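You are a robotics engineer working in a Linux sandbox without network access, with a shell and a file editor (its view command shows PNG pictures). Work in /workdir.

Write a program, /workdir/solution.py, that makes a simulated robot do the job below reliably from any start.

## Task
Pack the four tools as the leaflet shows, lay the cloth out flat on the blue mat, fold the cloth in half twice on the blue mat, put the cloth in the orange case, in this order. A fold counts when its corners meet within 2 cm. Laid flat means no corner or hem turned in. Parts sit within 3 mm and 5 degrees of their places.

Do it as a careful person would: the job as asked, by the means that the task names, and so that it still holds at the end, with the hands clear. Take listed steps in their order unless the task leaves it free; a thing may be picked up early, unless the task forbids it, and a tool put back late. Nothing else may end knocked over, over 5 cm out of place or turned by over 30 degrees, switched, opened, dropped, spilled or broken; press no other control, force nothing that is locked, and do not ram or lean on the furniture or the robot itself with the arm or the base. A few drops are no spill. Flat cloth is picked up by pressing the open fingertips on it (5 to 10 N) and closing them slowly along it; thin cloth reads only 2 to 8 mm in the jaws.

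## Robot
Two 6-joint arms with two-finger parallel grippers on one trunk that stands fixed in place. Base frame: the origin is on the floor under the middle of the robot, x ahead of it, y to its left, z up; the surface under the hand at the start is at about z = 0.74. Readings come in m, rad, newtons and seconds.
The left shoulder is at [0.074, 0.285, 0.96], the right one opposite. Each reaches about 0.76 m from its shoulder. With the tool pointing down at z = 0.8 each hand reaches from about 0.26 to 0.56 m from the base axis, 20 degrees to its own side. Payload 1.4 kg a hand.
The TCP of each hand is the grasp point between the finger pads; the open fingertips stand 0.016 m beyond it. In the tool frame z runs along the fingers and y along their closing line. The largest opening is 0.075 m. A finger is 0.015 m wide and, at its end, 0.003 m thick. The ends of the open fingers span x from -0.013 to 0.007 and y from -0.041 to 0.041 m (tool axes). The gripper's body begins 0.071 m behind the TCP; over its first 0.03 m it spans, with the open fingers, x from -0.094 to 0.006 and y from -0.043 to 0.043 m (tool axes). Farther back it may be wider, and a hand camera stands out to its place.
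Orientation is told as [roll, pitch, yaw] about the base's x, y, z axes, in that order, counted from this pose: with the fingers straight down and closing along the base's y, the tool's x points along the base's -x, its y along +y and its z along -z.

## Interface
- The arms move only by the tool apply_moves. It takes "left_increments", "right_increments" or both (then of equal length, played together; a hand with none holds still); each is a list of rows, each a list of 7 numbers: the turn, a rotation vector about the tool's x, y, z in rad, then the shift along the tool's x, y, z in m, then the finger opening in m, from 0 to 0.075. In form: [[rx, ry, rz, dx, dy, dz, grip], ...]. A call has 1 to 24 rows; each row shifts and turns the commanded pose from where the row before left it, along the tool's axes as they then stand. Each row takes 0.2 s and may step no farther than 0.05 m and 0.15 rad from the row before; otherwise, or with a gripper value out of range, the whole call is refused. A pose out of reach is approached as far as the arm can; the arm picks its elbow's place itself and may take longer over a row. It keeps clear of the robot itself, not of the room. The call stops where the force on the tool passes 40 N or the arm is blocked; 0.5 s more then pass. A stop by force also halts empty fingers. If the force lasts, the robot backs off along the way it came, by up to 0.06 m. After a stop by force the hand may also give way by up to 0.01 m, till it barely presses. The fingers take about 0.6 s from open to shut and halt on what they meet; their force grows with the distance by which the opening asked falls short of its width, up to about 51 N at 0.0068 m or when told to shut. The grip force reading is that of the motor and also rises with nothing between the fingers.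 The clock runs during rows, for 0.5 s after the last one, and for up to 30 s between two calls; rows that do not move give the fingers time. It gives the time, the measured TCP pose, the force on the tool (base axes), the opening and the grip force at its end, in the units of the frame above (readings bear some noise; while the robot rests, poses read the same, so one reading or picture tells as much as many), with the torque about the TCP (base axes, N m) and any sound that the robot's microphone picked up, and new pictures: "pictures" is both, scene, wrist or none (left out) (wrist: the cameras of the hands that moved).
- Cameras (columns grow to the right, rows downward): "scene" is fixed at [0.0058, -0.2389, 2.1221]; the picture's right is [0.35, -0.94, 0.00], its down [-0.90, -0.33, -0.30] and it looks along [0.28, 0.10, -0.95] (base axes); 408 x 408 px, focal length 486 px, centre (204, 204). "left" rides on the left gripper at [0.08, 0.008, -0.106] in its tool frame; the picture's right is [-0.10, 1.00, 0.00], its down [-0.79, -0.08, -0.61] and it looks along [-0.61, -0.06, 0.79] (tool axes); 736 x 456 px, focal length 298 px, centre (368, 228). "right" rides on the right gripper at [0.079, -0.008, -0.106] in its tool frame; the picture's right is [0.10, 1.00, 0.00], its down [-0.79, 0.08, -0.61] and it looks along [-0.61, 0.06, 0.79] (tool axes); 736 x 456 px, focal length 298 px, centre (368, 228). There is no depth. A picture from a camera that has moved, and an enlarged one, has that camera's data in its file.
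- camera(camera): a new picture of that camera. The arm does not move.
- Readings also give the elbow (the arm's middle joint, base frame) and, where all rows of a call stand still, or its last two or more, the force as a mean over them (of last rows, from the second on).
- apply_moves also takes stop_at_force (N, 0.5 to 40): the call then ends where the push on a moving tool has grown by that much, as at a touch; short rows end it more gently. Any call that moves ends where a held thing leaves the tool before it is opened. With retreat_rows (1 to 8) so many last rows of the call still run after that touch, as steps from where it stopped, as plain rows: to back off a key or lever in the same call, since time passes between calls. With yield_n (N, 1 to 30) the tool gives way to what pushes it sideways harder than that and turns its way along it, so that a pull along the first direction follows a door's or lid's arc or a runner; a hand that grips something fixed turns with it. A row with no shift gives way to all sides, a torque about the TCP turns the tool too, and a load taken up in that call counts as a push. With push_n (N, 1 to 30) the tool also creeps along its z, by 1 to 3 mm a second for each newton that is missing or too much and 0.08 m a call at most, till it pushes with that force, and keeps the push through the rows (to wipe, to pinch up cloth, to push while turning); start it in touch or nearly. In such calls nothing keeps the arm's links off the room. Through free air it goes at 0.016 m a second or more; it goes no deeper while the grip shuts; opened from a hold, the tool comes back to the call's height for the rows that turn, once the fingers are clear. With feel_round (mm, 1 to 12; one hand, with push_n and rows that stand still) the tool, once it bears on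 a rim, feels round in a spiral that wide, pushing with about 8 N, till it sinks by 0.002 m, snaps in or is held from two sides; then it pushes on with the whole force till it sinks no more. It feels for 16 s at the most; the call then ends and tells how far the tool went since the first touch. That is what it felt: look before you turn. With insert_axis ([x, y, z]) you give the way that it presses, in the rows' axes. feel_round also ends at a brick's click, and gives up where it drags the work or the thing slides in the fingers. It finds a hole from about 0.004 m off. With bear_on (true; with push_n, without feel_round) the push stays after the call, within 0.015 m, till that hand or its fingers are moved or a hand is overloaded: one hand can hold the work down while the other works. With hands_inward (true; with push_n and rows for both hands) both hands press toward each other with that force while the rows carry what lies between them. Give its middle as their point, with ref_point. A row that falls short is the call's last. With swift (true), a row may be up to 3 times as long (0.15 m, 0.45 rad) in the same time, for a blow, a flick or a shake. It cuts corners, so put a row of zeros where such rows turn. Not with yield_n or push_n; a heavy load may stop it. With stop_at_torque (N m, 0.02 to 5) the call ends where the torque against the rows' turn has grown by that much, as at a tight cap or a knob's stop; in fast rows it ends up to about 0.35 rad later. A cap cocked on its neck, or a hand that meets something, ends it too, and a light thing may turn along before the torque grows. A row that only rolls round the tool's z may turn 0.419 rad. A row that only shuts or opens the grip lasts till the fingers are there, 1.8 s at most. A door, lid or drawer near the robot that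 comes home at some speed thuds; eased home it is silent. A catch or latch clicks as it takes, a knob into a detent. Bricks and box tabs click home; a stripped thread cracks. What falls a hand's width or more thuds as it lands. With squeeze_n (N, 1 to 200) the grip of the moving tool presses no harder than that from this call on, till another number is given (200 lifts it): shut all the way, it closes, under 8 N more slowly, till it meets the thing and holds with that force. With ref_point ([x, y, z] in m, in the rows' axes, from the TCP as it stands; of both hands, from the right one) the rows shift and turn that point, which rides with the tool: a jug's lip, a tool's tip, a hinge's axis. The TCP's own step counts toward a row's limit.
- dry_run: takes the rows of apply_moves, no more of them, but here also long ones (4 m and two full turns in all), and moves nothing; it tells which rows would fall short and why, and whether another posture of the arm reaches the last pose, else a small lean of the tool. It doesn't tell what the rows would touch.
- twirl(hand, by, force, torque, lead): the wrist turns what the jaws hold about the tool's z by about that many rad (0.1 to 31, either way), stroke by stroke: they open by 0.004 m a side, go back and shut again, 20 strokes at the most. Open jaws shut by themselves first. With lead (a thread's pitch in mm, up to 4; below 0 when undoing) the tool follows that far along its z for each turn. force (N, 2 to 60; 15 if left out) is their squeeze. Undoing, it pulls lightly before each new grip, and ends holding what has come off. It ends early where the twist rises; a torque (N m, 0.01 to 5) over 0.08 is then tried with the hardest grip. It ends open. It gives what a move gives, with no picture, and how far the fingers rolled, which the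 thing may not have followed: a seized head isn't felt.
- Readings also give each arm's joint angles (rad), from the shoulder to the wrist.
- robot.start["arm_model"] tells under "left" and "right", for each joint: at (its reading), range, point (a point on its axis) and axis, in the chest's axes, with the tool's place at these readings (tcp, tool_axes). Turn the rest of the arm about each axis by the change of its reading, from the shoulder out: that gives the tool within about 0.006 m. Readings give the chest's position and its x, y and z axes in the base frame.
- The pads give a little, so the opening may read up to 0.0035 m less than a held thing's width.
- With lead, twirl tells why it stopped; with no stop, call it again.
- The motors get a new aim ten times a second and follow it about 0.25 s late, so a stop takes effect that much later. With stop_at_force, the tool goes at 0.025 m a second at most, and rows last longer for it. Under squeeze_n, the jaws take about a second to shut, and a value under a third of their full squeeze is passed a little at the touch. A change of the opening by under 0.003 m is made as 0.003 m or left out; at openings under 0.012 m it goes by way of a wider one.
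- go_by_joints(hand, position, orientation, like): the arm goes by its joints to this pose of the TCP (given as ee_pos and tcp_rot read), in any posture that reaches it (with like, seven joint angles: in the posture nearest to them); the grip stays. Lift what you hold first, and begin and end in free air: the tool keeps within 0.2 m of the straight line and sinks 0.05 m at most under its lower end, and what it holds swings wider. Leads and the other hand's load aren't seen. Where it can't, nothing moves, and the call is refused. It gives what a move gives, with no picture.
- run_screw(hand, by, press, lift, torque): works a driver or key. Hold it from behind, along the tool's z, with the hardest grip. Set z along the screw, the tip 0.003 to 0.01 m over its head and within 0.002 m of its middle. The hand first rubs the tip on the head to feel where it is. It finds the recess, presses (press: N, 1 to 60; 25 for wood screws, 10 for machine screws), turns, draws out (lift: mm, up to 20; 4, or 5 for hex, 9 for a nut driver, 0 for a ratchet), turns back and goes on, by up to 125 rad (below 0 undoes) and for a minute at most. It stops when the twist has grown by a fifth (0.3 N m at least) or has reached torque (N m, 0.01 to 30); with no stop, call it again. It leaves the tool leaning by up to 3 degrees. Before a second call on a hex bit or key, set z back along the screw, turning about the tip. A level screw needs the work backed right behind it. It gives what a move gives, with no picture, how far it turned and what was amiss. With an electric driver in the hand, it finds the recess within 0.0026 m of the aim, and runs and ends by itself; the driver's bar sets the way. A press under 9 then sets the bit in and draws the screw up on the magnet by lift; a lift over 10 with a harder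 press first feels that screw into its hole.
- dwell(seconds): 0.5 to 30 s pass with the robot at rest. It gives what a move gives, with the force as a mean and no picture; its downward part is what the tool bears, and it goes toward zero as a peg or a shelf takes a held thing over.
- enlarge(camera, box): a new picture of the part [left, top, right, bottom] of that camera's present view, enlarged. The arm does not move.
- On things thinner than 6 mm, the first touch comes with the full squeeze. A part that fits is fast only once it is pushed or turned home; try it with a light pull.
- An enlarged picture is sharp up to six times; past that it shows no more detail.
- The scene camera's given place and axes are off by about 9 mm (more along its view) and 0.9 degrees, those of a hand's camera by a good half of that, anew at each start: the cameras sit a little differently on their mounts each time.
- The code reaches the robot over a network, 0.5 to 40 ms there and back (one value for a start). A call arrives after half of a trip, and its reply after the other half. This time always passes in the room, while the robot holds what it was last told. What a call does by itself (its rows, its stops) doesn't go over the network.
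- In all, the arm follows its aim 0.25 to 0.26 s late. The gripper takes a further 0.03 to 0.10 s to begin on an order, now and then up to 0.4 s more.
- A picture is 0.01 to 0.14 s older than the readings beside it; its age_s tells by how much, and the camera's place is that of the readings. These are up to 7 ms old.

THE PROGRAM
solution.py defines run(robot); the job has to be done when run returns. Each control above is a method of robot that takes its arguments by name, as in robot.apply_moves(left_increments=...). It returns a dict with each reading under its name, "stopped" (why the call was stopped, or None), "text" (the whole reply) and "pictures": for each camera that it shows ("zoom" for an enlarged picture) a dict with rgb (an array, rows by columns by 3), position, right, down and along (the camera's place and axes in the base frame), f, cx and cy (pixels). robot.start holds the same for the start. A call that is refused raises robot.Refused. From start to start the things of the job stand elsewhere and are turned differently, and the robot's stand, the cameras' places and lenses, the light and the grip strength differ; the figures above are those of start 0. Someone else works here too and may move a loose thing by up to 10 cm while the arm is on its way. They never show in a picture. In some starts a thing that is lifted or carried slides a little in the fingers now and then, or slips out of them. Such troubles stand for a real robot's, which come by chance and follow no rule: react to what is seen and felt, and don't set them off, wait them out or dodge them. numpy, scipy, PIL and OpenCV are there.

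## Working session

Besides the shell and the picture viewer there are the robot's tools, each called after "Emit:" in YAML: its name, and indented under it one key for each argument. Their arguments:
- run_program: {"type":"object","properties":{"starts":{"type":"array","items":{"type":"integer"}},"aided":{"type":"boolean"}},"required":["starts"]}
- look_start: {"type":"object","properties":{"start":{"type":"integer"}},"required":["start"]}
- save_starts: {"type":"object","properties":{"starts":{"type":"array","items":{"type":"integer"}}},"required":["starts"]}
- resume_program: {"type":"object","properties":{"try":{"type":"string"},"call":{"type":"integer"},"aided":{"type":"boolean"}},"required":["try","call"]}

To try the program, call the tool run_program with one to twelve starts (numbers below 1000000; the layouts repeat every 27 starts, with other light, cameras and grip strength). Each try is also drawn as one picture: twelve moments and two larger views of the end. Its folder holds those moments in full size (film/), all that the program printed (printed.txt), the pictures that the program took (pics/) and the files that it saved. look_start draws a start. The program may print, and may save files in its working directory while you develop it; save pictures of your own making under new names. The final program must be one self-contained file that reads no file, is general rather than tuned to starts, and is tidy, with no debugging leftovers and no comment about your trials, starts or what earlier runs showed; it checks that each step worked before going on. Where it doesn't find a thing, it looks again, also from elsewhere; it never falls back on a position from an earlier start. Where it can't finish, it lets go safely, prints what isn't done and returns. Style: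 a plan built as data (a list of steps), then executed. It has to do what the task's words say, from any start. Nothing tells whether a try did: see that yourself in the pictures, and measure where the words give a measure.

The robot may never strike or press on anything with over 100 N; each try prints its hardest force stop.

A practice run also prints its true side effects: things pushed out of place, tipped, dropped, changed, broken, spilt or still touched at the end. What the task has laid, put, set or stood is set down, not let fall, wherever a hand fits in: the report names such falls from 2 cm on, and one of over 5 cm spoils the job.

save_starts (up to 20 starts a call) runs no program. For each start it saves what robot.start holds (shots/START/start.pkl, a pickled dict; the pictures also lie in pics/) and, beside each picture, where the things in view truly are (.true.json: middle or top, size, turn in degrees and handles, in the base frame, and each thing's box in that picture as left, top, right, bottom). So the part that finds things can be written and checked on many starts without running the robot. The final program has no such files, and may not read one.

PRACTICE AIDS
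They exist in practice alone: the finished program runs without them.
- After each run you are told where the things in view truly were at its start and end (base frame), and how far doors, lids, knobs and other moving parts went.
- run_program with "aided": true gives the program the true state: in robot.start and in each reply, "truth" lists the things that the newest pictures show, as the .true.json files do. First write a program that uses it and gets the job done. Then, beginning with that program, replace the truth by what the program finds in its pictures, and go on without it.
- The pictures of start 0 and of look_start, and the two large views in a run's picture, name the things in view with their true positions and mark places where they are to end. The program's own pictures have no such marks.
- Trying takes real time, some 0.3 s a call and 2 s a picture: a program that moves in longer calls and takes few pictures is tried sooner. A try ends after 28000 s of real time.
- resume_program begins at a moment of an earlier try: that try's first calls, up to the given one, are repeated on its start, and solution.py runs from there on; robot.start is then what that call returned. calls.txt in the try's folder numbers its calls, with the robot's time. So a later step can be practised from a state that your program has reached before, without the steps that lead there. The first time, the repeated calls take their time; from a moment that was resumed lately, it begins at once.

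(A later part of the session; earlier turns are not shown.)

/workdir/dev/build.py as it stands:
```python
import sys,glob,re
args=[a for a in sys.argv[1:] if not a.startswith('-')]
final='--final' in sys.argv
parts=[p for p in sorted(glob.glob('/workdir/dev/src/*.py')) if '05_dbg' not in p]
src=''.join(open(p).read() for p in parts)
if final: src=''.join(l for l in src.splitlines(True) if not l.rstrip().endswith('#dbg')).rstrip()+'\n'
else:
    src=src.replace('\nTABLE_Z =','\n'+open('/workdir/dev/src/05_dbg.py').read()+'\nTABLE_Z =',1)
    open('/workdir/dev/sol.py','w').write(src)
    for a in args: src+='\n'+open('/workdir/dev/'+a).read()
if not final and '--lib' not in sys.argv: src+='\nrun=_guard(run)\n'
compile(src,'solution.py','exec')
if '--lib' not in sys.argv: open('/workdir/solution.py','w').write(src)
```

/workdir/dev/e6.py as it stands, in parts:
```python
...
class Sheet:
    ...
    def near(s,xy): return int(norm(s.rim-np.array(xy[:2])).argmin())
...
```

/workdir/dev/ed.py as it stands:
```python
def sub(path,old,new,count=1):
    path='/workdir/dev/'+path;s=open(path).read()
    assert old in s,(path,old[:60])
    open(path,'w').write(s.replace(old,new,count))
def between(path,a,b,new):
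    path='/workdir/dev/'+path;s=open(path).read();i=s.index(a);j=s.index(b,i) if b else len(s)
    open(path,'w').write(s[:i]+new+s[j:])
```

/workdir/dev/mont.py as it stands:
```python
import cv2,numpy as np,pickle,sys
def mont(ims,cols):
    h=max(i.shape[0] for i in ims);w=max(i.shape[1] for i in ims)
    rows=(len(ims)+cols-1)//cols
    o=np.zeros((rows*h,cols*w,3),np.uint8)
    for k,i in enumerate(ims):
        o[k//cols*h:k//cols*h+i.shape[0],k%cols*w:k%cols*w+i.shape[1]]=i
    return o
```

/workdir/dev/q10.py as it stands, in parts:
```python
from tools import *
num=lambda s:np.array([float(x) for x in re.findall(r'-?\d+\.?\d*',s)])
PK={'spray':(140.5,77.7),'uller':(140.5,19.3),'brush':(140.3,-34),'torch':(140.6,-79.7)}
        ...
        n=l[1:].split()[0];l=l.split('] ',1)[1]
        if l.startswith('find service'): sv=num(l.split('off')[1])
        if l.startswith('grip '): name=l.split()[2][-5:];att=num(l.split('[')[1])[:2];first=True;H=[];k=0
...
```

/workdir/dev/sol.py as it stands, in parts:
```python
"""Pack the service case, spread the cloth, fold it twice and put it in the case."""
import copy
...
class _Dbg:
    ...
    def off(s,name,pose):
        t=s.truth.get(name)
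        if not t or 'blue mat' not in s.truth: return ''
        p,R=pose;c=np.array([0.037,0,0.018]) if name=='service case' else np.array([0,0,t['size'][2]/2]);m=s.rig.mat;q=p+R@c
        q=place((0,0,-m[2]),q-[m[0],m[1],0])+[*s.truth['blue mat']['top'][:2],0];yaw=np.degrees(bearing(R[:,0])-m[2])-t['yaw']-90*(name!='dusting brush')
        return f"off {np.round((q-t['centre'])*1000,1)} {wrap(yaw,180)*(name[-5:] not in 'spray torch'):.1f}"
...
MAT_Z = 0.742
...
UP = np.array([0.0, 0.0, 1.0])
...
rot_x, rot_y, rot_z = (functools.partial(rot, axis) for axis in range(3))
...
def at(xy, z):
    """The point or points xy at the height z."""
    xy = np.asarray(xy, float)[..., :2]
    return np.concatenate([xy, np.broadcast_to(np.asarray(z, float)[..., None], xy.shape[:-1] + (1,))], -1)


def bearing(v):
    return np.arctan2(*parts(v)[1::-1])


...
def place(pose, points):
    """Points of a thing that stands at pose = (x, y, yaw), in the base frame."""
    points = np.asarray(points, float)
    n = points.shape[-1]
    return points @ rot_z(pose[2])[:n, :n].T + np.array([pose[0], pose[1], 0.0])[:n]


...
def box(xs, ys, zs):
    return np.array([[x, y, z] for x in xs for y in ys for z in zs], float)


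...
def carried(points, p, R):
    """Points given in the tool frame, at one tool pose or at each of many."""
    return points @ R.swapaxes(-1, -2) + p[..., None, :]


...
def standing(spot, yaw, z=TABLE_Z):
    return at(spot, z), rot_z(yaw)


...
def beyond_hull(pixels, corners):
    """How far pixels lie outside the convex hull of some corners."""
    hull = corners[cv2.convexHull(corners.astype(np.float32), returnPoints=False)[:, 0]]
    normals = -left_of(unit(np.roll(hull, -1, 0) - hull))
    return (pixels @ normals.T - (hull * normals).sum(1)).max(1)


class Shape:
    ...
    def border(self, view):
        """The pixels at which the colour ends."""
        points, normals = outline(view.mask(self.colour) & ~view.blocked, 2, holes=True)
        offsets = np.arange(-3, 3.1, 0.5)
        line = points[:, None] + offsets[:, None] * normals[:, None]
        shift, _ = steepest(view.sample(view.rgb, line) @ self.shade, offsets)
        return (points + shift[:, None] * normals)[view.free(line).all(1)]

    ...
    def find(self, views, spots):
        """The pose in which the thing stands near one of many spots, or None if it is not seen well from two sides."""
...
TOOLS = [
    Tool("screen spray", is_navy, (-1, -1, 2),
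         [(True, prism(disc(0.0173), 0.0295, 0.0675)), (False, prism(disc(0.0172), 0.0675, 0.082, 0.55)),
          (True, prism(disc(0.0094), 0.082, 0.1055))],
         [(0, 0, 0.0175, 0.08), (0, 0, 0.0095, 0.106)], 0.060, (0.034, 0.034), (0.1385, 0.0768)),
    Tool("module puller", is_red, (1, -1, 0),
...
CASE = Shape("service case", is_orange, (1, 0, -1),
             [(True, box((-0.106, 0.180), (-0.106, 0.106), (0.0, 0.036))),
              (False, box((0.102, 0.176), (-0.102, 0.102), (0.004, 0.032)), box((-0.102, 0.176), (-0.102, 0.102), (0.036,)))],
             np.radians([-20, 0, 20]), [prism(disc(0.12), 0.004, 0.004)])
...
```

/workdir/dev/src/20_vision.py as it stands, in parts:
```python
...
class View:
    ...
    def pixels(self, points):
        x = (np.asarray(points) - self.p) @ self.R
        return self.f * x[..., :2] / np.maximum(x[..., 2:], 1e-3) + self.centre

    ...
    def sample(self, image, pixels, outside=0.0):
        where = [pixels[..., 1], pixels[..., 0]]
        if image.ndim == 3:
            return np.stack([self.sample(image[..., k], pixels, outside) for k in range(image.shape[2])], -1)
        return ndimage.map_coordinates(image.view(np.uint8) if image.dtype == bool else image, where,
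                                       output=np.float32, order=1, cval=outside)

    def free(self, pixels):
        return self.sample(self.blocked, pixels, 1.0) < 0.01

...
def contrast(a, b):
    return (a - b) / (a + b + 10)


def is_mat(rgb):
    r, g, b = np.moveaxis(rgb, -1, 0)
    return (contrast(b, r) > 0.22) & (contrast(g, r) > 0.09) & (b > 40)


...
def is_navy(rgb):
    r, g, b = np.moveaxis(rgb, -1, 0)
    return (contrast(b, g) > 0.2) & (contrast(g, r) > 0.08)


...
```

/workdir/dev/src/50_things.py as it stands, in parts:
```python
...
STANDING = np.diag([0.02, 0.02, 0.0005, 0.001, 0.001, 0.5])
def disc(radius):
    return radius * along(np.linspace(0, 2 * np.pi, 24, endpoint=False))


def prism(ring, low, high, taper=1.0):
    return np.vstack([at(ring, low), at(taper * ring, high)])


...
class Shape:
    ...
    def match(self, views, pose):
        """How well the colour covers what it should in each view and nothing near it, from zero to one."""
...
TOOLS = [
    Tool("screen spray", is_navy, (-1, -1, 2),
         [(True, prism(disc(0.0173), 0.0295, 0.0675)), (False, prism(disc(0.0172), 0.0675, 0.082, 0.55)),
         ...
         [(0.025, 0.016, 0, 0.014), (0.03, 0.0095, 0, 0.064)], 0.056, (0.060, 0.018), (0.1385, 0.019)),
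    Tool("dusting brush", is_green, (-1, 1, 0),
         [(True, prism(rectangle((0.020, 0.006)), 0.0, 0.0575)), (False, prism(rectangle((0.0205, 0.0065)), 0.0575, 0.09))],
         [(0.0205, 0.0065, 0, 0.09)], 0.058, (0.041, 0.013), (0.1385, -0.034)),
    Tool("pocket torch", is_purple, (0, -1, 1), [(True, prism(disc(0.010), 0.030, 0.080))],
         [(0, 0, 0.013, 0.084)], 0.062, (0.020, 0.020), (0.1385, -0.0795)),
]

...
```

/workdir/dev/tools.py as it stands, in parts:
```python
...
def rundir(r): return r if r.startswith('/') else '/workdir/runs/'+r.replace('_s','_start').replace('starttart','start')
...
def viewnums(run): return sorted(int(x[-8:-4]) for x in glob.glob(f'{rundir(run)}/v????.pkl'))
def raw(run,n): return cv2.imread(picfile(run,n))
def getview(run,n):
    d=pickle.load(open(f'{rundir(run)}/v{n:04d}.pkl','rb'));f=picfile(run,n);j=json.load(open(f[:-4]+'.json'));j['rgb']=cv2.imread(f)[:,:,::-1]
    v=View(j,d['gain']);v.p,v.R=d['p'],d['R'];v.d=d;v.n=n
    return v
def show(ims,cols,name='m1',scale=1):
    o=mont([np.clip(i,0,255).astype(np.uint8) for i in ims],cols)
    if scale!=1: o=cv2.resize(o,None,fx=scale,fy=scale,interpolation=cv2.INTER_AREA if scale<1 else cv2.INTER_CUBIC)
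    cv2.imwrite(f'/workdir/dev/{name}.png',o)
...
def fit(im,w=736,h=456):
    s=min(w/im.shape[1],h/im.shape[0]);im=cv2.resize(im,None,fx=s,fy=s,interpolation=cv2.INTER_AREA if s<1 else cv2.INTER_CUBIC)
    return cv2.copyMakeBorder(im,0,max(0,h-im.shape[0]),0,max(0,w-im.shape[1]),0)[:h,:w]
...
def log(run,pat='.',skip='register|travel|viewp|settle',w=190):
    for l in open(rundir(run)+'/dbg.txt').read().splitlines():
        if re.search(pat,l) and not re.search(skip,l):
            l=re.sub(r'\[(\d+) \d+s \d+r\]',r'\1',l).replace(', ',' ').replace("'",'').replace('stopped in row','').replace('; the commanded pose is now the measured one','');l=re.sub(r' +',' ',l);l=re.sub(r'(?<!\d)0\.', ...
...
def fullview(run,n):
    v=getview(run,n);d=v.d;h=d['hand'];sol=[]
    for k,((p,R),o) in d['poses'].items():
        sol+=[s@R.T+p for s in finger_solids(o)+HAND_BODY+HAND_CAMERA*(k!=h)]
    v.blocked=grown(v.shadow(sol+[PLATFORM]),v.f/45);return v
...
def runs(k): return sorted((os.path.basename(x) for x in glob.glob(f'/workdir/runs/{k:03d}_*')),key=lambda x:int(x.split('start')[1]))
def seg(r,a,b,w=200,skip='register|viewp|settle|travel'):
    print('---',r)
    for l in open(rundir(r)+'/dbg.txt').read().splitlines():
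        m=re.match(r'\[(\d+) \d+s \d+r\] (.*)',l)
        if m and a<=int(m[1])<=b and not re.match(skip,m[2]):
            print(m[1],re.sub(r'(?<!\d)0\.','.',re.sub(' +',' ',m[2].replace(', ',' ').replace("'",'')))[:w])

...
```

```bash
cd /workdir/dev; python - <<'E'
from tools import *
seg('046_start133',47,72,150,'register|viewp|travel|settle')
seg('046_start125',47,64,150,'register|viewp|travel')
seg('046_start129',47,66,150,'register|viewp|travel|settle')
print([ (n,getview('046_start110',n).d['opening'],getview('046_start110',n).d['truth']['screen spray']['centre'],getview('046_start110',n).d['truth']['screen spray']['tilt'],getview('046_start110',n).d['pose'][0]) for n in viewnums('046_start110')[-3:]])
E
cat /workdir/runs/046_start110/printed.txt | head; tail -n 8 /workdir/runs/046_start110/calls.txt | cut -c1-200
```

```text
--- 046_start133
47 seen [.97] off [ 2.4 .7 -. ] -.0
51 seen [.96] off [2.6 .7 .1] -.0
53 gripped .0327 [ 1.7 -.8 2. ]
55 held [.73] [-2.4 .4 -.1] [-.5 -4.6 .1] off [ .1 -1.2 3.2] -.0
55 held [.73] [-2.6 .6 .2] [-.7 -4.9 .4] off [ .3 -1.3 3.2] -.0
57 held [.77] [-.7 . .2] [-. -1.5 .3] off [-2.4 -.7 3.8] -.0
57 held [.77] [-1.5 2. .5] [-.8 -2.3 3.9] off [-2.9 -1.6 4.1] -.0
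57 case [.84] off [-.6 -2.8 1.3] .3
60 held [.78] [-.4 -.4 .1] [ .5 -.9 -.5] off [-2.6 -. 4.4] -.0
60 held [.79] [-1.5 1.1 . ] [-.6 -2.4 2.2] off [-3.8 -.5 5. ] -.0
60 case [.74] off [ .7 -1.3 .8] .0
60 TROUBLE the case has been moved [seat_tool:1509]
62 held [.77] [-.2 -.5 .5] [ .3 -. -.6] off [-1.6 -2.4 4.6] -.0
62 held [.75] [ .8 -2.3 .6] [ .8 1.3 -4.3] off [-1.1 -1.3 3.8] -.0
65 sunk .0045 true [175 268 0] yaw 146.0 tilt 8
66 sunk .0039 true [183 271 0] yaw 142.0 tilt 16
67 sunk .0025 true [190 274 0] yaw 138.0 tilt 23
68 !! right hand out of reach approached as far as the arm can: row 1 (row 1: the arm cant take that pose from this posture; short by .0 m and .07 rad)
--- 046_start125
47 seen [.86] off [ 3.1 1. -. ] -.0
48 settle right [ .3 4.2 -2.1] [ .2 -.1 .8]
49 settle right [-.9 .2 -2.1] [ . .6 -. ]
50 settle right [ .7 -3.3 1.8] [-.2 -.1 -.5]
52 seen [.86] off [1.8 .5 . ] -.0
53 settle right [-1.4 4.9 -5.2] [-.2 .2 -.1]
54 settle right [-.3 -.3 -.5] [. .3 .1]
55 gripped .0327 [-.4 -. -1.2]
57 held [.71] [-1. -.3 .2] [-.1 -.6 .2] off [ 4.1 -.6 1.2] -.0
57 held [.71] [-1. -.5 .3] [ .8 -.6 .6] off [ 4.1 -.5 1.2] -.0
59 held [.71] [-.4 .2 .6] [-.1 -.4 .1] off [20.5 -1.4 14.5] -.0
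59 held [.66] [ .2 7.7 -.2] [-.6 -.3 1.8] off [14.8 .9 14.8] -.0
59 case [.89] off [ 4.1 -7. .2] -16.5
59 settle right [16.5 -2.8 -4.2] [-.5 -3.2 1.1]
60 settle right [ -5.8 -1.1 -12.1] [-.2 .7 . ]
61 settle right [-1.6 1.5 -3.7] [ . .5 -.1]
62 settle right [.8 1.2 1.4] [ . -.4 -.4]
63 settle right [-.5 .9 .7] [-.1 -.3 .2]
64 held [.6] [ .1 .5 -.1] [ .3 . -.3] off [-5.9 2.2 1.5] -.0
64 held [.58] [-.5 4.8 -. ] [-.8 -.2 1.2] off [-8.1 3.6 1.7] -.0
64 TROUBLE the screen spray sits badly in the fingers [seat_tool:1504 look:1432]
--- 046_start129
47 seen [.85] off [5.3 1.7 .2] -.0
50 seen [.84] off [3.9 .9 .2] -.0
52 gripped .0328 [ .2 -1.3 -.3]
54 held [.79] [ .2 .4 -3.5] [-.4 .2 .4] off [1.5 1.6 3.9] -.0
54 held [.74] [.4 1. 3. ] [-.3 6. 1. ] off [10.5 3.5 -1.8] -.0
56 held [.67] [-.2 -.4 -.3] [ .1 -.5 -. ] off [ 6.9 7.6 -2.6] -.0
56 held [.67] [-.8 -.3 1.9] [.6 .1 .3] off [ 8.6 9.6 -3.7] -.0
56 case [.97] off [1.3 .2 .7] .2
60 held [.64] [-. -.2 -.2] [ .1 -.2 -.1] off [ 8.2 10.2 -3.6] -.0
60 held [.63] [-.2 -.2 .7] [.4 .2 .1] off [ 8.9 11.2 -4.1] -.0
60 case [.98] off [1.2 1.1 .8] .1
65 over off [ 8.7 11. -3.9] -.0 true [130 67 35] yaw -45.0 tilt 6
66 dipped .0229 true [134 68 27] yaw -45.0 tilt 7
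[(51, 0.0525, [0.632, -0.193, 0.793], 0, array([ 0.609, -0.196,  0.831])), (56, 0.0283, [0.622, -0.196, 0.806], 3, array([ 0.622, -0.194,  0.841])), (58, 0.0283, [0.5, -0.011, 0.8], 4, array([ 0.5  , -0.008,  0.835]))]
T the screen spray sits badly in the fingers
EXC Trouble('the screen spray sits badly in the fingers') [86, 2365, 1550, 1491, 1432]
51 68.8 s camera
52 70.2 s apply_moves
53 71.0 s apply_moves
54 72.1 s apply_moves
55 73.5 s apply_moves
56 73.5 s camera
57 75.7 s apply_moves
58 75.7 s camera
```

```bash
cd /workdir/dev; python - <<'E'
from tools import *
for r in runs(46):
    out=[]
    for n in viewnums(r):
        v=fullview(r,n)
        if v.d['hand']!='right' or not 38<n<58: continue
        t=v.d['truth'].get('screen spray')
        if not t: continue
        pose=standing(t['centre'][:2],0,t['centre'][2]-0.053)
        c=v.pixels(np.array(t['centre']))
        g=np.round(c+box(np.arange(-60,60),np.arange(-60,60),(0,))[:,:2]);g=g[(g>2).all(1)&(g<v.size-2).all(1)]
        if not len(g): continue
        sel=g[(beyond_hull(g,v.pixels(carried(TOOLS[0].painted[0],*pose)))<-2.5)&v.free(g)]
        M=v.pixels(at(v.d['mat'][:2]+box(np.linspace(-.18,.18,20),np.linspace(-.18,0,10),(0,))[:,:2],MAT_Z));M=M[v.free(M)]
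        if len(sel)<20 or len(M)<10: continue
        a=v.sample(v.rgb,sel);b=v.sample(v.rgb,M);a=a[is_navy(a)];b=b[is_mat(b)]
        if len(a)<10 or len(b)<5: continue
        f=lambda x:np.percentile(x[:,1]/x[:,2],[10,50,90]).round(2).tolist()
        out.append(f"{n} L{np.median(a,0).round().astype(int).tolist()} {f(a)} M{np.median(b,0).round().astype(int).tolist()} {f(b)}")
    print(r[-3:],re.sub(r'(\.\d\d)\d+',r'\1',' | '.join(out[:1]+out[-1:])).replace(', ',' ').replace('0.','.'))
E
```

```text
110 41 L[24 50 102] [.48 .49 .51] M[39 67 99] [.66 .67 .68] | 56 L[19 38 79] [.47 .49 .53] M[44 70 102] [.67 .68 .69]
111 41 L[32 60 115] [.51 .52 .58] M[70 110 164] [.66 .67 .69] | 57 L[30 47 87] [.52 .54 .56] M[66 106 159] [.54 .67 .69]
114 43 L[25 46 92] [.49 .5 .55] M[60 95 142] [.66 .67 .68] | 56 L[25 44 96] [.44 .46 .49] M[57 88 132] [.47 .67 .68]
117 43 L[20 36 69] [.49 .51 .58] M[48 80 125] [.62 .63 .65] | 56 L[26 48 102] [.46 .47 .5] M[52 86 138] [.61 .63 .64]
120 43 L[27 53 102] [.5 .51 .58] M[51 84 129] [.64 .65 .66] | 57 L[27 51 108] [.45 .47 .51] M[46 75 116] [.48 .65 .66]
121 56 L[19 38 83] [.44 .46 .48] M[44 71 108] [.65 .66 .68] | 56 L[19 38 83] [.44 .46 .48] M[44 71 108] [.65 .66 .68]
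123 43 L[23 47 93] [.49 .5 .55] M[43 70 106] [.65 .66 .67] | 56 L[26 39 74] [.52 .53 .56] M[37 58 88] [.59 .67 .69]
125 41 L[24 51 102] [.48 .49 .6] M[48 87 132] [.65 .65 .67] | 43 L[22 43 82] [.5 .51 .61] M[46 81 124] [.62 .65 .67]
127 41 L[22 45 94] [.46 .47 .54] M[50 80 119] [.66 .67 .68] | 56 L[32 67 139] [.47 .48 .49] M[61 94 138] [.68 .69 .7]
129 41 L[25 43 83] [.5 .52 .58] M[53 83 124] [.66 .67 .68] | 56 L[24 39 76] [.49 .51 .54] M[55 85 126] [.67 .68 .68]
130 43 L[24 46 92] [.49 .51 .55] M[55 87 130] [.67 .68 .69] | 57 L[27 57 116] [.47 .49 .5] M[50 82 121] [.66 .68 .69]
133 45 L[18 35 70] [.48 .49 .57] M[52 87 131] [.65 .66 .67] | 57 L[30 62 124] [.47 .5 .51] M[47 86 129] [.66 .67 .68]
```

```bash
cd /workdir/dev; python - <<'E'
from tools import *
num=lambda s:np.array([float(x) for x in re.findall(r'-?\d+\.?\d*',s)])
D={}
for r in runs(46):
    for l in open(rundir(r)+'/dbg.txt'):
        if not l.startswith('['): continue
        n=l[1:].split()[0];l=l.split('] ',1)[1]
        if l.startswith('grip '): name=l.split()[2][-5:];att=num(l.split('[')[1])[:2];S=[]
        if l.startswith('seen'): S.append(num(l))
        if l.startswith('gripped'):
            h=np.radians(att[0]);f=lambda s:(rot_z(-h)@s[1:4]).round(1)[:2].tolist()
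            D.setdefault(name,[]).append(f"{r[-3:]}/{n} t{att[1]:.0f} {S[0][0]} {f(S[0])}{f(S[1])} {S[1][4]}".replace(', ',' '))
for k,v in D.items(): print(k,' | '.join(v))
ims=[]
for r,n in (('120',173),('121',184),('130',217)):
    ns=viewnums('046_start'+r);n=min(ns,key=lambda k:abs(k-n));ims.append(raw('046_start'+r,n)[60:330,240:500])
    n=ns[ns.index(n)-2];ims.append(raw('046_start'+r,n)[60:330,240:500])
show(ims,6)
E
```

```text
spray 110/54 t30 0.94 [1.1 -1.1][2.1 -1.1] 0.0 | 111/53 t40 0.96 [2.4 -0.6][2.0 -1.2] 0.0 | 114/52 t25 0.96 [1.1 -1.3][1.1 -1.3] -0.0 | 117/52 t15 0.91 [1.9 0.7][2.3 0.5] -0.0 | 117/159 t15 0.83 [1.8 -0.9][1.9 -0.5] -0.0 | 120/53 t25 0.94 [1.4 -0.2][1.1 -0.6] -0.0 | 121/52 t50 0.97 [3.8 0.7][2.9 0.5] -0.0 | 121/84 t10 0.91 [0.8 -0.2][0.7 1.0] 0.0 | 123/52 t-5 0.9 [1.3 -1.1][1.2 -1.5] -0.0 | 125/55 t45 0.86 [3.2 -0.6][1.8 -0.4] -0.0 | 127/52 t10 0.91 [1.2 -2.2][1.7 -0.8] -0.0 | 129/52 t40 0.85 [5.6 0.2][4.0 -0.2] -0.0 | 130/53 t25 0.93 [2.7 -0.5][3.8 -0.4] -0.0 | 133/53 t55 0.97 [2.5 -0.1][2.7 -0.1] -0.0
uller 111/77 t45 1.0 [2.7 -0.5][0.4 -0.7] 1.0 | 111/186 t40 0.68 [1.9 0.6][3.6 1.2] 0.4 | 117/184 t5 0.99 [0.2 -0.6][0.4 -0.4] -0.3 | 117/292 t40 0.65 [6.5 1.4][7.4 1.0] -0.8 | 117/326 t45 0.96 [8.8 1.0][8.5 -0.6] -5.1 | 117/365 t45 0.97 [8.3 0.6][8.8 1.2] -0.3 | 120/77 t55 0.99 [1.6 2.4][1.3 -0.5] -0.8 | 120/111 t10 1.0 [0.8 -0.0][0.9 -0.4] 0.4 | 121/108 t55 1.0 [1.9 1.0][1.2 0.1] -4.6 | 121/129 t0 0.99 [0.1 0.5][0.4 0.3] -2.0 | 123/76 t50 0.98 [-0.4 -0.7][-4.4 -0.2] -1.6 | 127/79 t40 1.0 [4.2 0.9][5.0 -1.4] 0.0 | 127/98 t5 0.99 [1.3 -1.3][1.8 -1.5] -0.4 | 130/74 t50 0.99 [5.9 -0.9][7.7 -1.0] -0.1 | 130/93 t0 0.97 [1.8 0.6][2.5 0.4] -1.3
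brush 120/139 t15 0.99 [1.0 -1.1][1.2 -1.1] -0.1 | 121/155 t25 0.91 [0.5 0.0][0.7 1.1] 2.3 | 127/121 t50 0.98 [9.8 -1.7][9.8 -1.6] -0.0 | 130/151 t20 1.0 [4.5 -0.2][3.6 -0.5] -2.0 | 130/184 t-0 0.73 [3.1 -0.1][2.8 0.3] 0.3
torch 120/165 t5 0.87 [0.2 -0.4][0.9 -0.7] -0.0 | 120/279 t-10 0.7 [-0.3 0.0][-0.2 0.6] -0.0 | 121/179 t0 0.85 [1.0 0.2][1.5 -0.6] -0.0 | 130/210 t40 0.98 [3.4 -0.6][4.1 -0.4] -0.0
```

View /workdir/dev/m1.png

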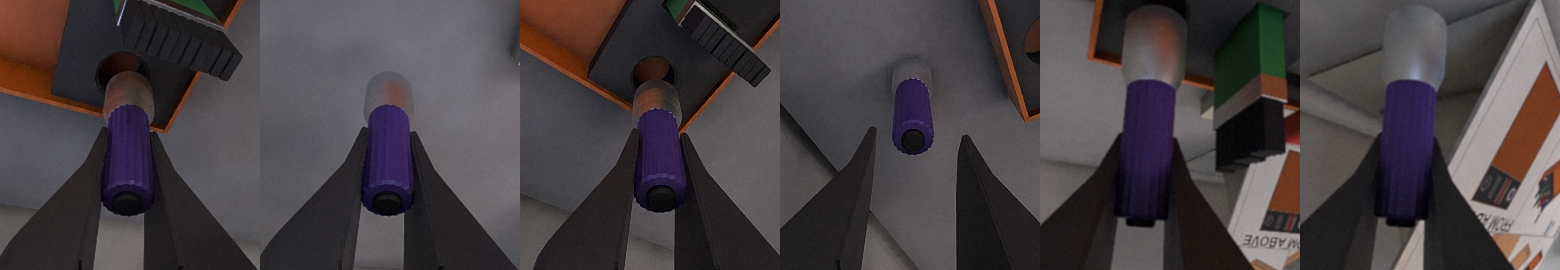

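```bash
cd /workdir/dev; python - <<'E'
from ed import *
sub('src/20_vision.py',"return (contrast(b, g) > 0.2) & (contrast(g, r) > 0.08)","return (g < 0.59 * b - 1) & (contrast(g, r) > 0.08)")
f='src/50_things.py'
sub(f,"is_navy, (-1, -1, 2)","is_navy, (0, -1.5, 1)")
sub(f,"""(0, -1, 1), [(True, prism(disc(0.010), 0.030, 0.080))],
""","""(0, -1, 1),
         [(True, prism(disc(0.010), 0.030, 0.080)), (False, prism(disc(0.0058), 0.080, 0.084))],
""")
E
python build.py --lib; cat > t8.py <<'E'
from tools import *
num=lambda s:np.array([float(x) for x in re.findall(r'-?\d+\.?\d*',s)])
D={}
for r in runs(46):
    for l in open(rundir(r)+'/dbg.txt'):
        if not l.startswith('['): continue
        n=int(l[1:].split()[0]);l=l.split('] ',1)[1]
        if l.startswith('grip '): name=' '.join(l.split()[1:3]);att=num(l.split('[')[1])[:2];S=[]
        if l.startswith('seen'): S.append(n)
        if l.startswith('gripped'):
            tool=next(t for t in TOOLS if t.name==name);v=fullview(r,S[1]);t=v.d['truth'][name];m=v.d['mat'];mt=v.d['truth']['blue mat']['top']
            c=np.array(t['centre']);z=c[2]-t['size'][2]/2
            true=standing(place(m,c[:2]-mt[:2]),m[2]+np.radians(t['yaw']+90*(name!='dusting brush')),z)
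            o=[]
            for sp in (STANDING*0.3,np.diag([0.006,0.006,0.003,0.008,0.008,0.1])):
                p,R=tool.fit([v],true,sp);e=rot_z(-np.radians(att[0]))@(p+tool.height*R[:,2]-true[0]-tool.height*UP)*1000
                o.append(f"{e.round().astype(int).tolist()}"+f"{tool.match([v],(p,R))[0]:.2f}"[1:])
            D.setdefault(name,[]).append(f"{r[-3:]} t{att[1]:.0f} {' '.join(o)}".replace(', ',' '))
for k,v in D.items(): print(k,' | '.join(v))
E
python t8.py
```

```text
screen spray 110 t30 [2 -1 0].86 [2 -1 0].85 | 111 t40 [2 -1 0].93 [1 -1 0].92 | 114 t25 [1 -1 0].87 [1 -1 0].87 | 117 t15 [2 0 0].77 [4 1 -2].80 | 117 t15 [1 -1 0].96 [1 -1 0].96 | 120 t25 [1 -1 0].82 [1 -1 0].82 | 121 t50 [3 0 0].92 [1 0 1].92 | 121 t10 [0 1 0].98 [0 1 0].98 | 123 t-5 [1 -1 0].82 [2 -1 -1].83 | 125 t45 [2 0 0].82 [1 0 0].82 | 127 t10 [2 -1 0].91 [1 -1 1].92 | 129 t40 [4 0 0].80 [2 0 2].80 | 130 t25 [4 0 0].87 [3 0 1].85 | 133 t55 [2 0 0].87 [1 0 1].87
module puller 111 t45 [1 -1 0].99 [1 -1 0].98 | 111 t40 [-1 1 0].70 [-4 0 2].69 | 117 t5 [1 0 0].00 [0 0 1].99 | 117 t40 [3 1 0].65 [-1 0 2].63 | 117 t45 [4 1 0].87 [-2 1 2].85 | 117 t45 [3 1 0].86 [-2 0 2].83 | 120 t55 [1 -1 0].99 [0 -1 0].98 | 120 t10 [0 0 0].99 [-2 0 3].99 | 121 t55 [1 0 0].99 [0 0 1].99 | 121 t0 [0 0 0].00 [-1 0 2].99 | 123 t50 [-4 0 0].94 [1 0 -1].98 | 127 t40 [6 -1 0].00 [2 -1 2].99 | 127 t5 [1 -1 0].99 [0 -1 2].98 | 130 t50 [8 -1 0].93 [1 0 3].98 | 130 t0 [2 1 0].98 [1 1 3].99
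dusting brush 120 t15 [1 -1 0].99 [1 -1 0].00 | 121 t25 [0 1 0].92 [1 1 -1].92 | 127 t50 [10 0 0].94 [4 -1 4].00 | 130 t20 [4 0 0].00 [3 0 1].99 | 130 t-0 [2 1 0].84 [2 0 0].84
pocket torch 120 t5 [1 -1 0].93 [1 -1 -1].94 | 120 t-10 [0 1 0].85 [0 1 -3].91 | 121 t0 [1 -1 0].94 [2 -1 -2].94 | 130 t40 [4 0 0].96 [1 0 2].97
```

```bash
cd /workdir/dev; cat > t9.py <<'E'
from tools import *
import time
num=lambda s:np.array([float(x) for x in re.findall(r'-?\d+\.?\d*',s)])
for r in runs(46):
    ns=viewnums(r);o=[]
    for l in [l for l in open(rundir(r)+'/dbg.txt') if 'find service' in l][:3]:
        n=int(l[1:].split()[0]);V=[fullview(r,k) for k in ns[ns.index(n)-1:ns.index(n)+1]];d=V[0].d;t=d['truth']['service case'];m=d['mat'];t0=time.time()
        p=CASE.find(V,m[:2]+[-0.04,-0.34]+box(np.arange(-.22,.22,.005),np.arange(-.2,.2,.005),(0,))[:,:2])
        true=place(m,np.array(t['centre'][:2])-[0.037,0]-d['truth']['blue mat']['top'][:2])
        o.append(f"{n} {((p[0][:2]-true)*1000).round(1)} {np.degrees(bearing(p[1][:,0])-m[2]):.1f} {CASE.match(V,p).round(2)} {time.time()-t0:.1f}s" if p else f'{n} None')
    print(r[-3:],re.sub(' +',' ',' | '.join(o)))
E
python t9.py; python - <<'E'
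from tools import *
ims=[]
for r in ('046_start125','046_start117'):
    l=[l for l in open(rundir(r)+'/dbg.txt') if 'find service' in l][0];n=int(l[1:].split()[0]);ns=viewnums(r)
    for k in ns[ns.index(n)-1:ns.index(n)+1]:
        v=fullview(r,k);im=raw(r,k).copy();b=CASE.border(v)
        for u in b: cv2.circle(im,tuple(np.round(u).astype(int)),1,(0,255,0),-1)
        ims.append(im)
show(ims,2,scale=0.8)
E
```

```text
110 38 [ 0.9 -1.8] -0.1 [0.99 0.98] 0.7s
111 38 [ 1.2 -0.5] 0.0 [0.98 0.98] 0.7s | 167 [ 1. -0.3] -0.1 [0.99 0.99] 0.7s | 208 [ 1.2 -0.1] -0.1 [0.99 0.99] 0.7s
114 38 [ 0.4 -0.6] 0.1 [0.99 0.99] 0.7s | 77 [ 1.1 -0.7] -0.1 [0.99 0.99] 0.7s | 90 [ 1.2 -0.8] -0.1 [0.99 0.99] 0.7s
117 38 [-4.9 -3.2] -13.8 [0.87 0.71] 0.7s | 145 [ 1.4 -0.1] -0.1 [0.99 0.99] 0.7s | 277 [1.7 0. ] -0.1 [0.99 0.99] 0.7s
120 38 [ 0.3 -0.2] -0.1 [1. 0.99] 0.7s | 94 [ 0.7 -0.2] -0.0 [0.99 0.99] 0.8s | 260 [ 1.1 -0.3] -0.1 [0.99 0.98] 0.7s
121 38 [ 0.3 -0.6] 0.1 [0.99 0.99] 0.7s | 69 [ 0.2 -0.6] -0.0 [0.99 1. ] 0.8s
123 38 [ 0.6 -0.8] 0.1 [0.99 0.99] 0.8s | 87 [ 0.6 -0.5] 0.1 [0.99 1. ] 0.7s | 106 [ 0.6 -0.7] 0.1 [0.99 1. ] 0.7s
125 38 [-3.2 -1. ] -15.4 [0.86 0.64] 0.7s
127 38 [ 1. -0.5] -0.0 [0.99 0.99] 0.7s | 138 [ 0.4 -1.3] 0.0 [0.99 0.98] 0.7s | 153 [ 0.5 -1.3] 0.0 [0.99 0.99] 0.7s
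129 38 [0. 1.3] -0.1 [0.98 0.99] 0.7s | 78 [0.3 0.4] -0.1 [0.98 0.99] 0.7s | 91 [ 0.5 -0.1] -0.0 [0.99 0.99] 0.7s
130 38 [ 1.7 -5.3] 0.1 [0.94 0.95] 0.7s | 168 [ 1.9 -0.9] -0.1 [1. 0.99] 0.7s
133 38 [ 1.2 -0.5] 0.2 [0.99 0.99] 0.8s | 76 [ 1.2 -0.5] 0.1 [0.99 0.99] 0.7s
```

View /workdir/dev/m1.png

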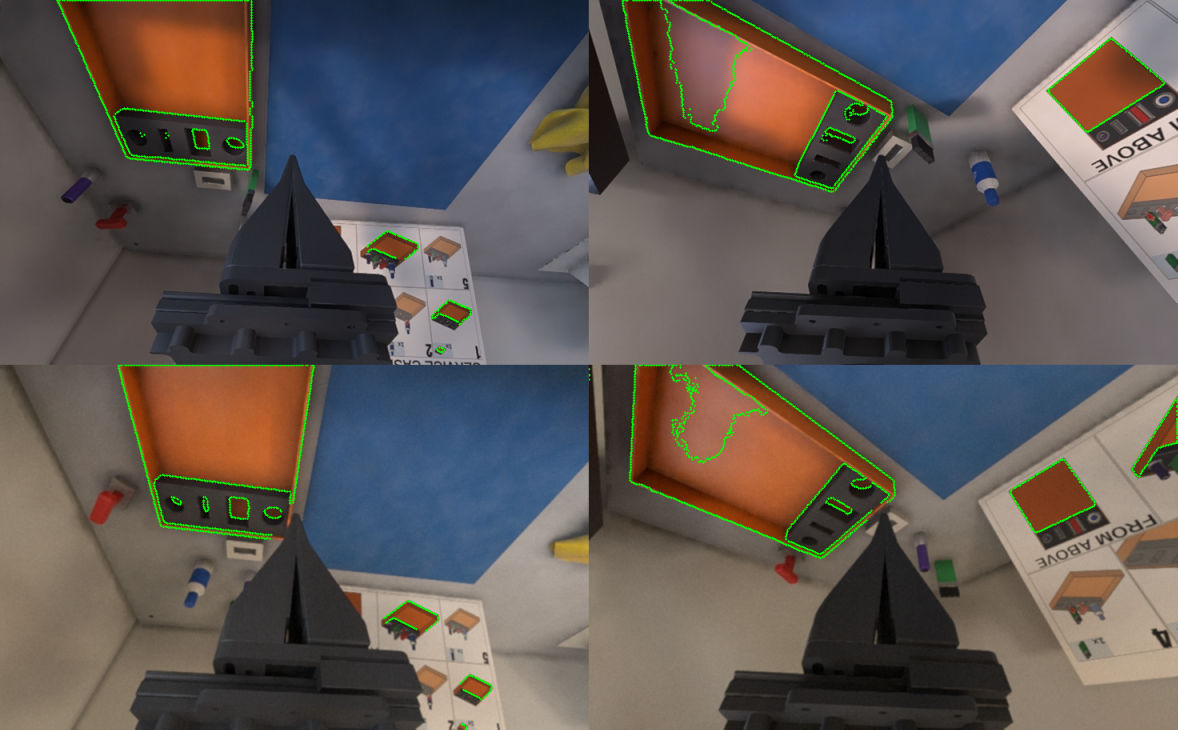

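```bash
cd /workdir/dev; python - <<'E'
from ed import *
f='src/50_things.py'
between(f,"                p, R = self.fit(views, standing(near[best]","        scores = [np.sort","""                pose = standing(near[best].mean(0), yaw)
                for reach in (400, 130, 30):
                    slid = [(pose[0] + share * size * pose[1][:, 0], pose[1]) for share in np.linspace(-1, 1, 5) * reach / 700]
                    pose = self.fit(views, max(slid, key=lambda pose: self.match(views, pose).sum()), STANDING, 4 + reach * size)
                found.append(pose)
""")
E
python build.py --lib; python t9.py
```

```text
110 38 [ 0.8 -1.8] -0.1 [0.99 0.98] 0.9s
111 38 [ 1.2 -0.5] 0.0 [0.98 0.98] 0.9s | 167 [ 1. -0.3] -0.1 [0.99 0.99] 0.9s | 208 [ 1.2 -0.2] -0.1 [0.99 0.99] 1.0s
114 38 [ 0.1 -0.6] 0.0 [0.99 0.98] 0.9s | 77 [-0. -0.5] 0.0 [0.99 0.98] 0.9s | 90 [ 0.1 -0.6] -0.0 [0.99 0.98] 0.9s
117 38 [ 0.3 -0.3] -0.1 [0.99 0.83] 0.9s | 145 [ 1.5 -0.1] -0.1 [0.99 0.99] 0.9s | 277 [ 1.7 -0. ] -0.1 [0.99 0.99] 0.9s
120 38 [ 0.3 -0.2] -0.1 [1. 0.99] 0.9s | 94 [ 0.7 -0.2] -0.0 [0.99 0.99] 0.9s | 260 [ 1. -0.3] -0.1 [0.99 0.98] 0.9s
121 38 [ 0.3 -0.6] 0.1 [0.99 0.99] 0.9s | 69 [ 0.2 -0.6] -0.0 [0.99 1. ] 0.9s
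123 38 [ 0.5 -0.6] 0.1 [0.99 0.99] 0.9s | 87 [ 0.6 -0.5] 0.1 [0.99 1. ] 0.9s | 106 [ 0.6 -0.5] 0.0 [0.99 1. ] 0.9s
125 38 [ 0.4 -0.4] 0.0 [0.99 0.77] 0.9s
127 38 [ 1. -0.5] -0.0 [0.99 0.99] 1.0s | 138 [ 0.4 -1.3] 0.0 [0.99 0.98] 0.9s | 153 [ 0.5 -1.3] 0.0 [0.99 0.98] 1.0s
129 38 [-0. 1.3] -0.1 [0.98 0.99] 1.0s | 78 [0.2 0.4] -0.1 [0.98 0.99] 0.9s | 91 [ 0.5 -0. ] -0.0 [0.99 0.99] 0.9s
130 38 [ 0.8 -0.7] 0.0 [0.99 0.99] 0.9s | 168 [ 1.8 -0.9] -0.1 [0.99 0.99] 0.9s
133 38 [ 1.2 -0.5] 0.2 [0.99 0.99] 0.9s | 76 [ 1.2 -0.5] 0.1 [0.99 0.99] 0.9s
```

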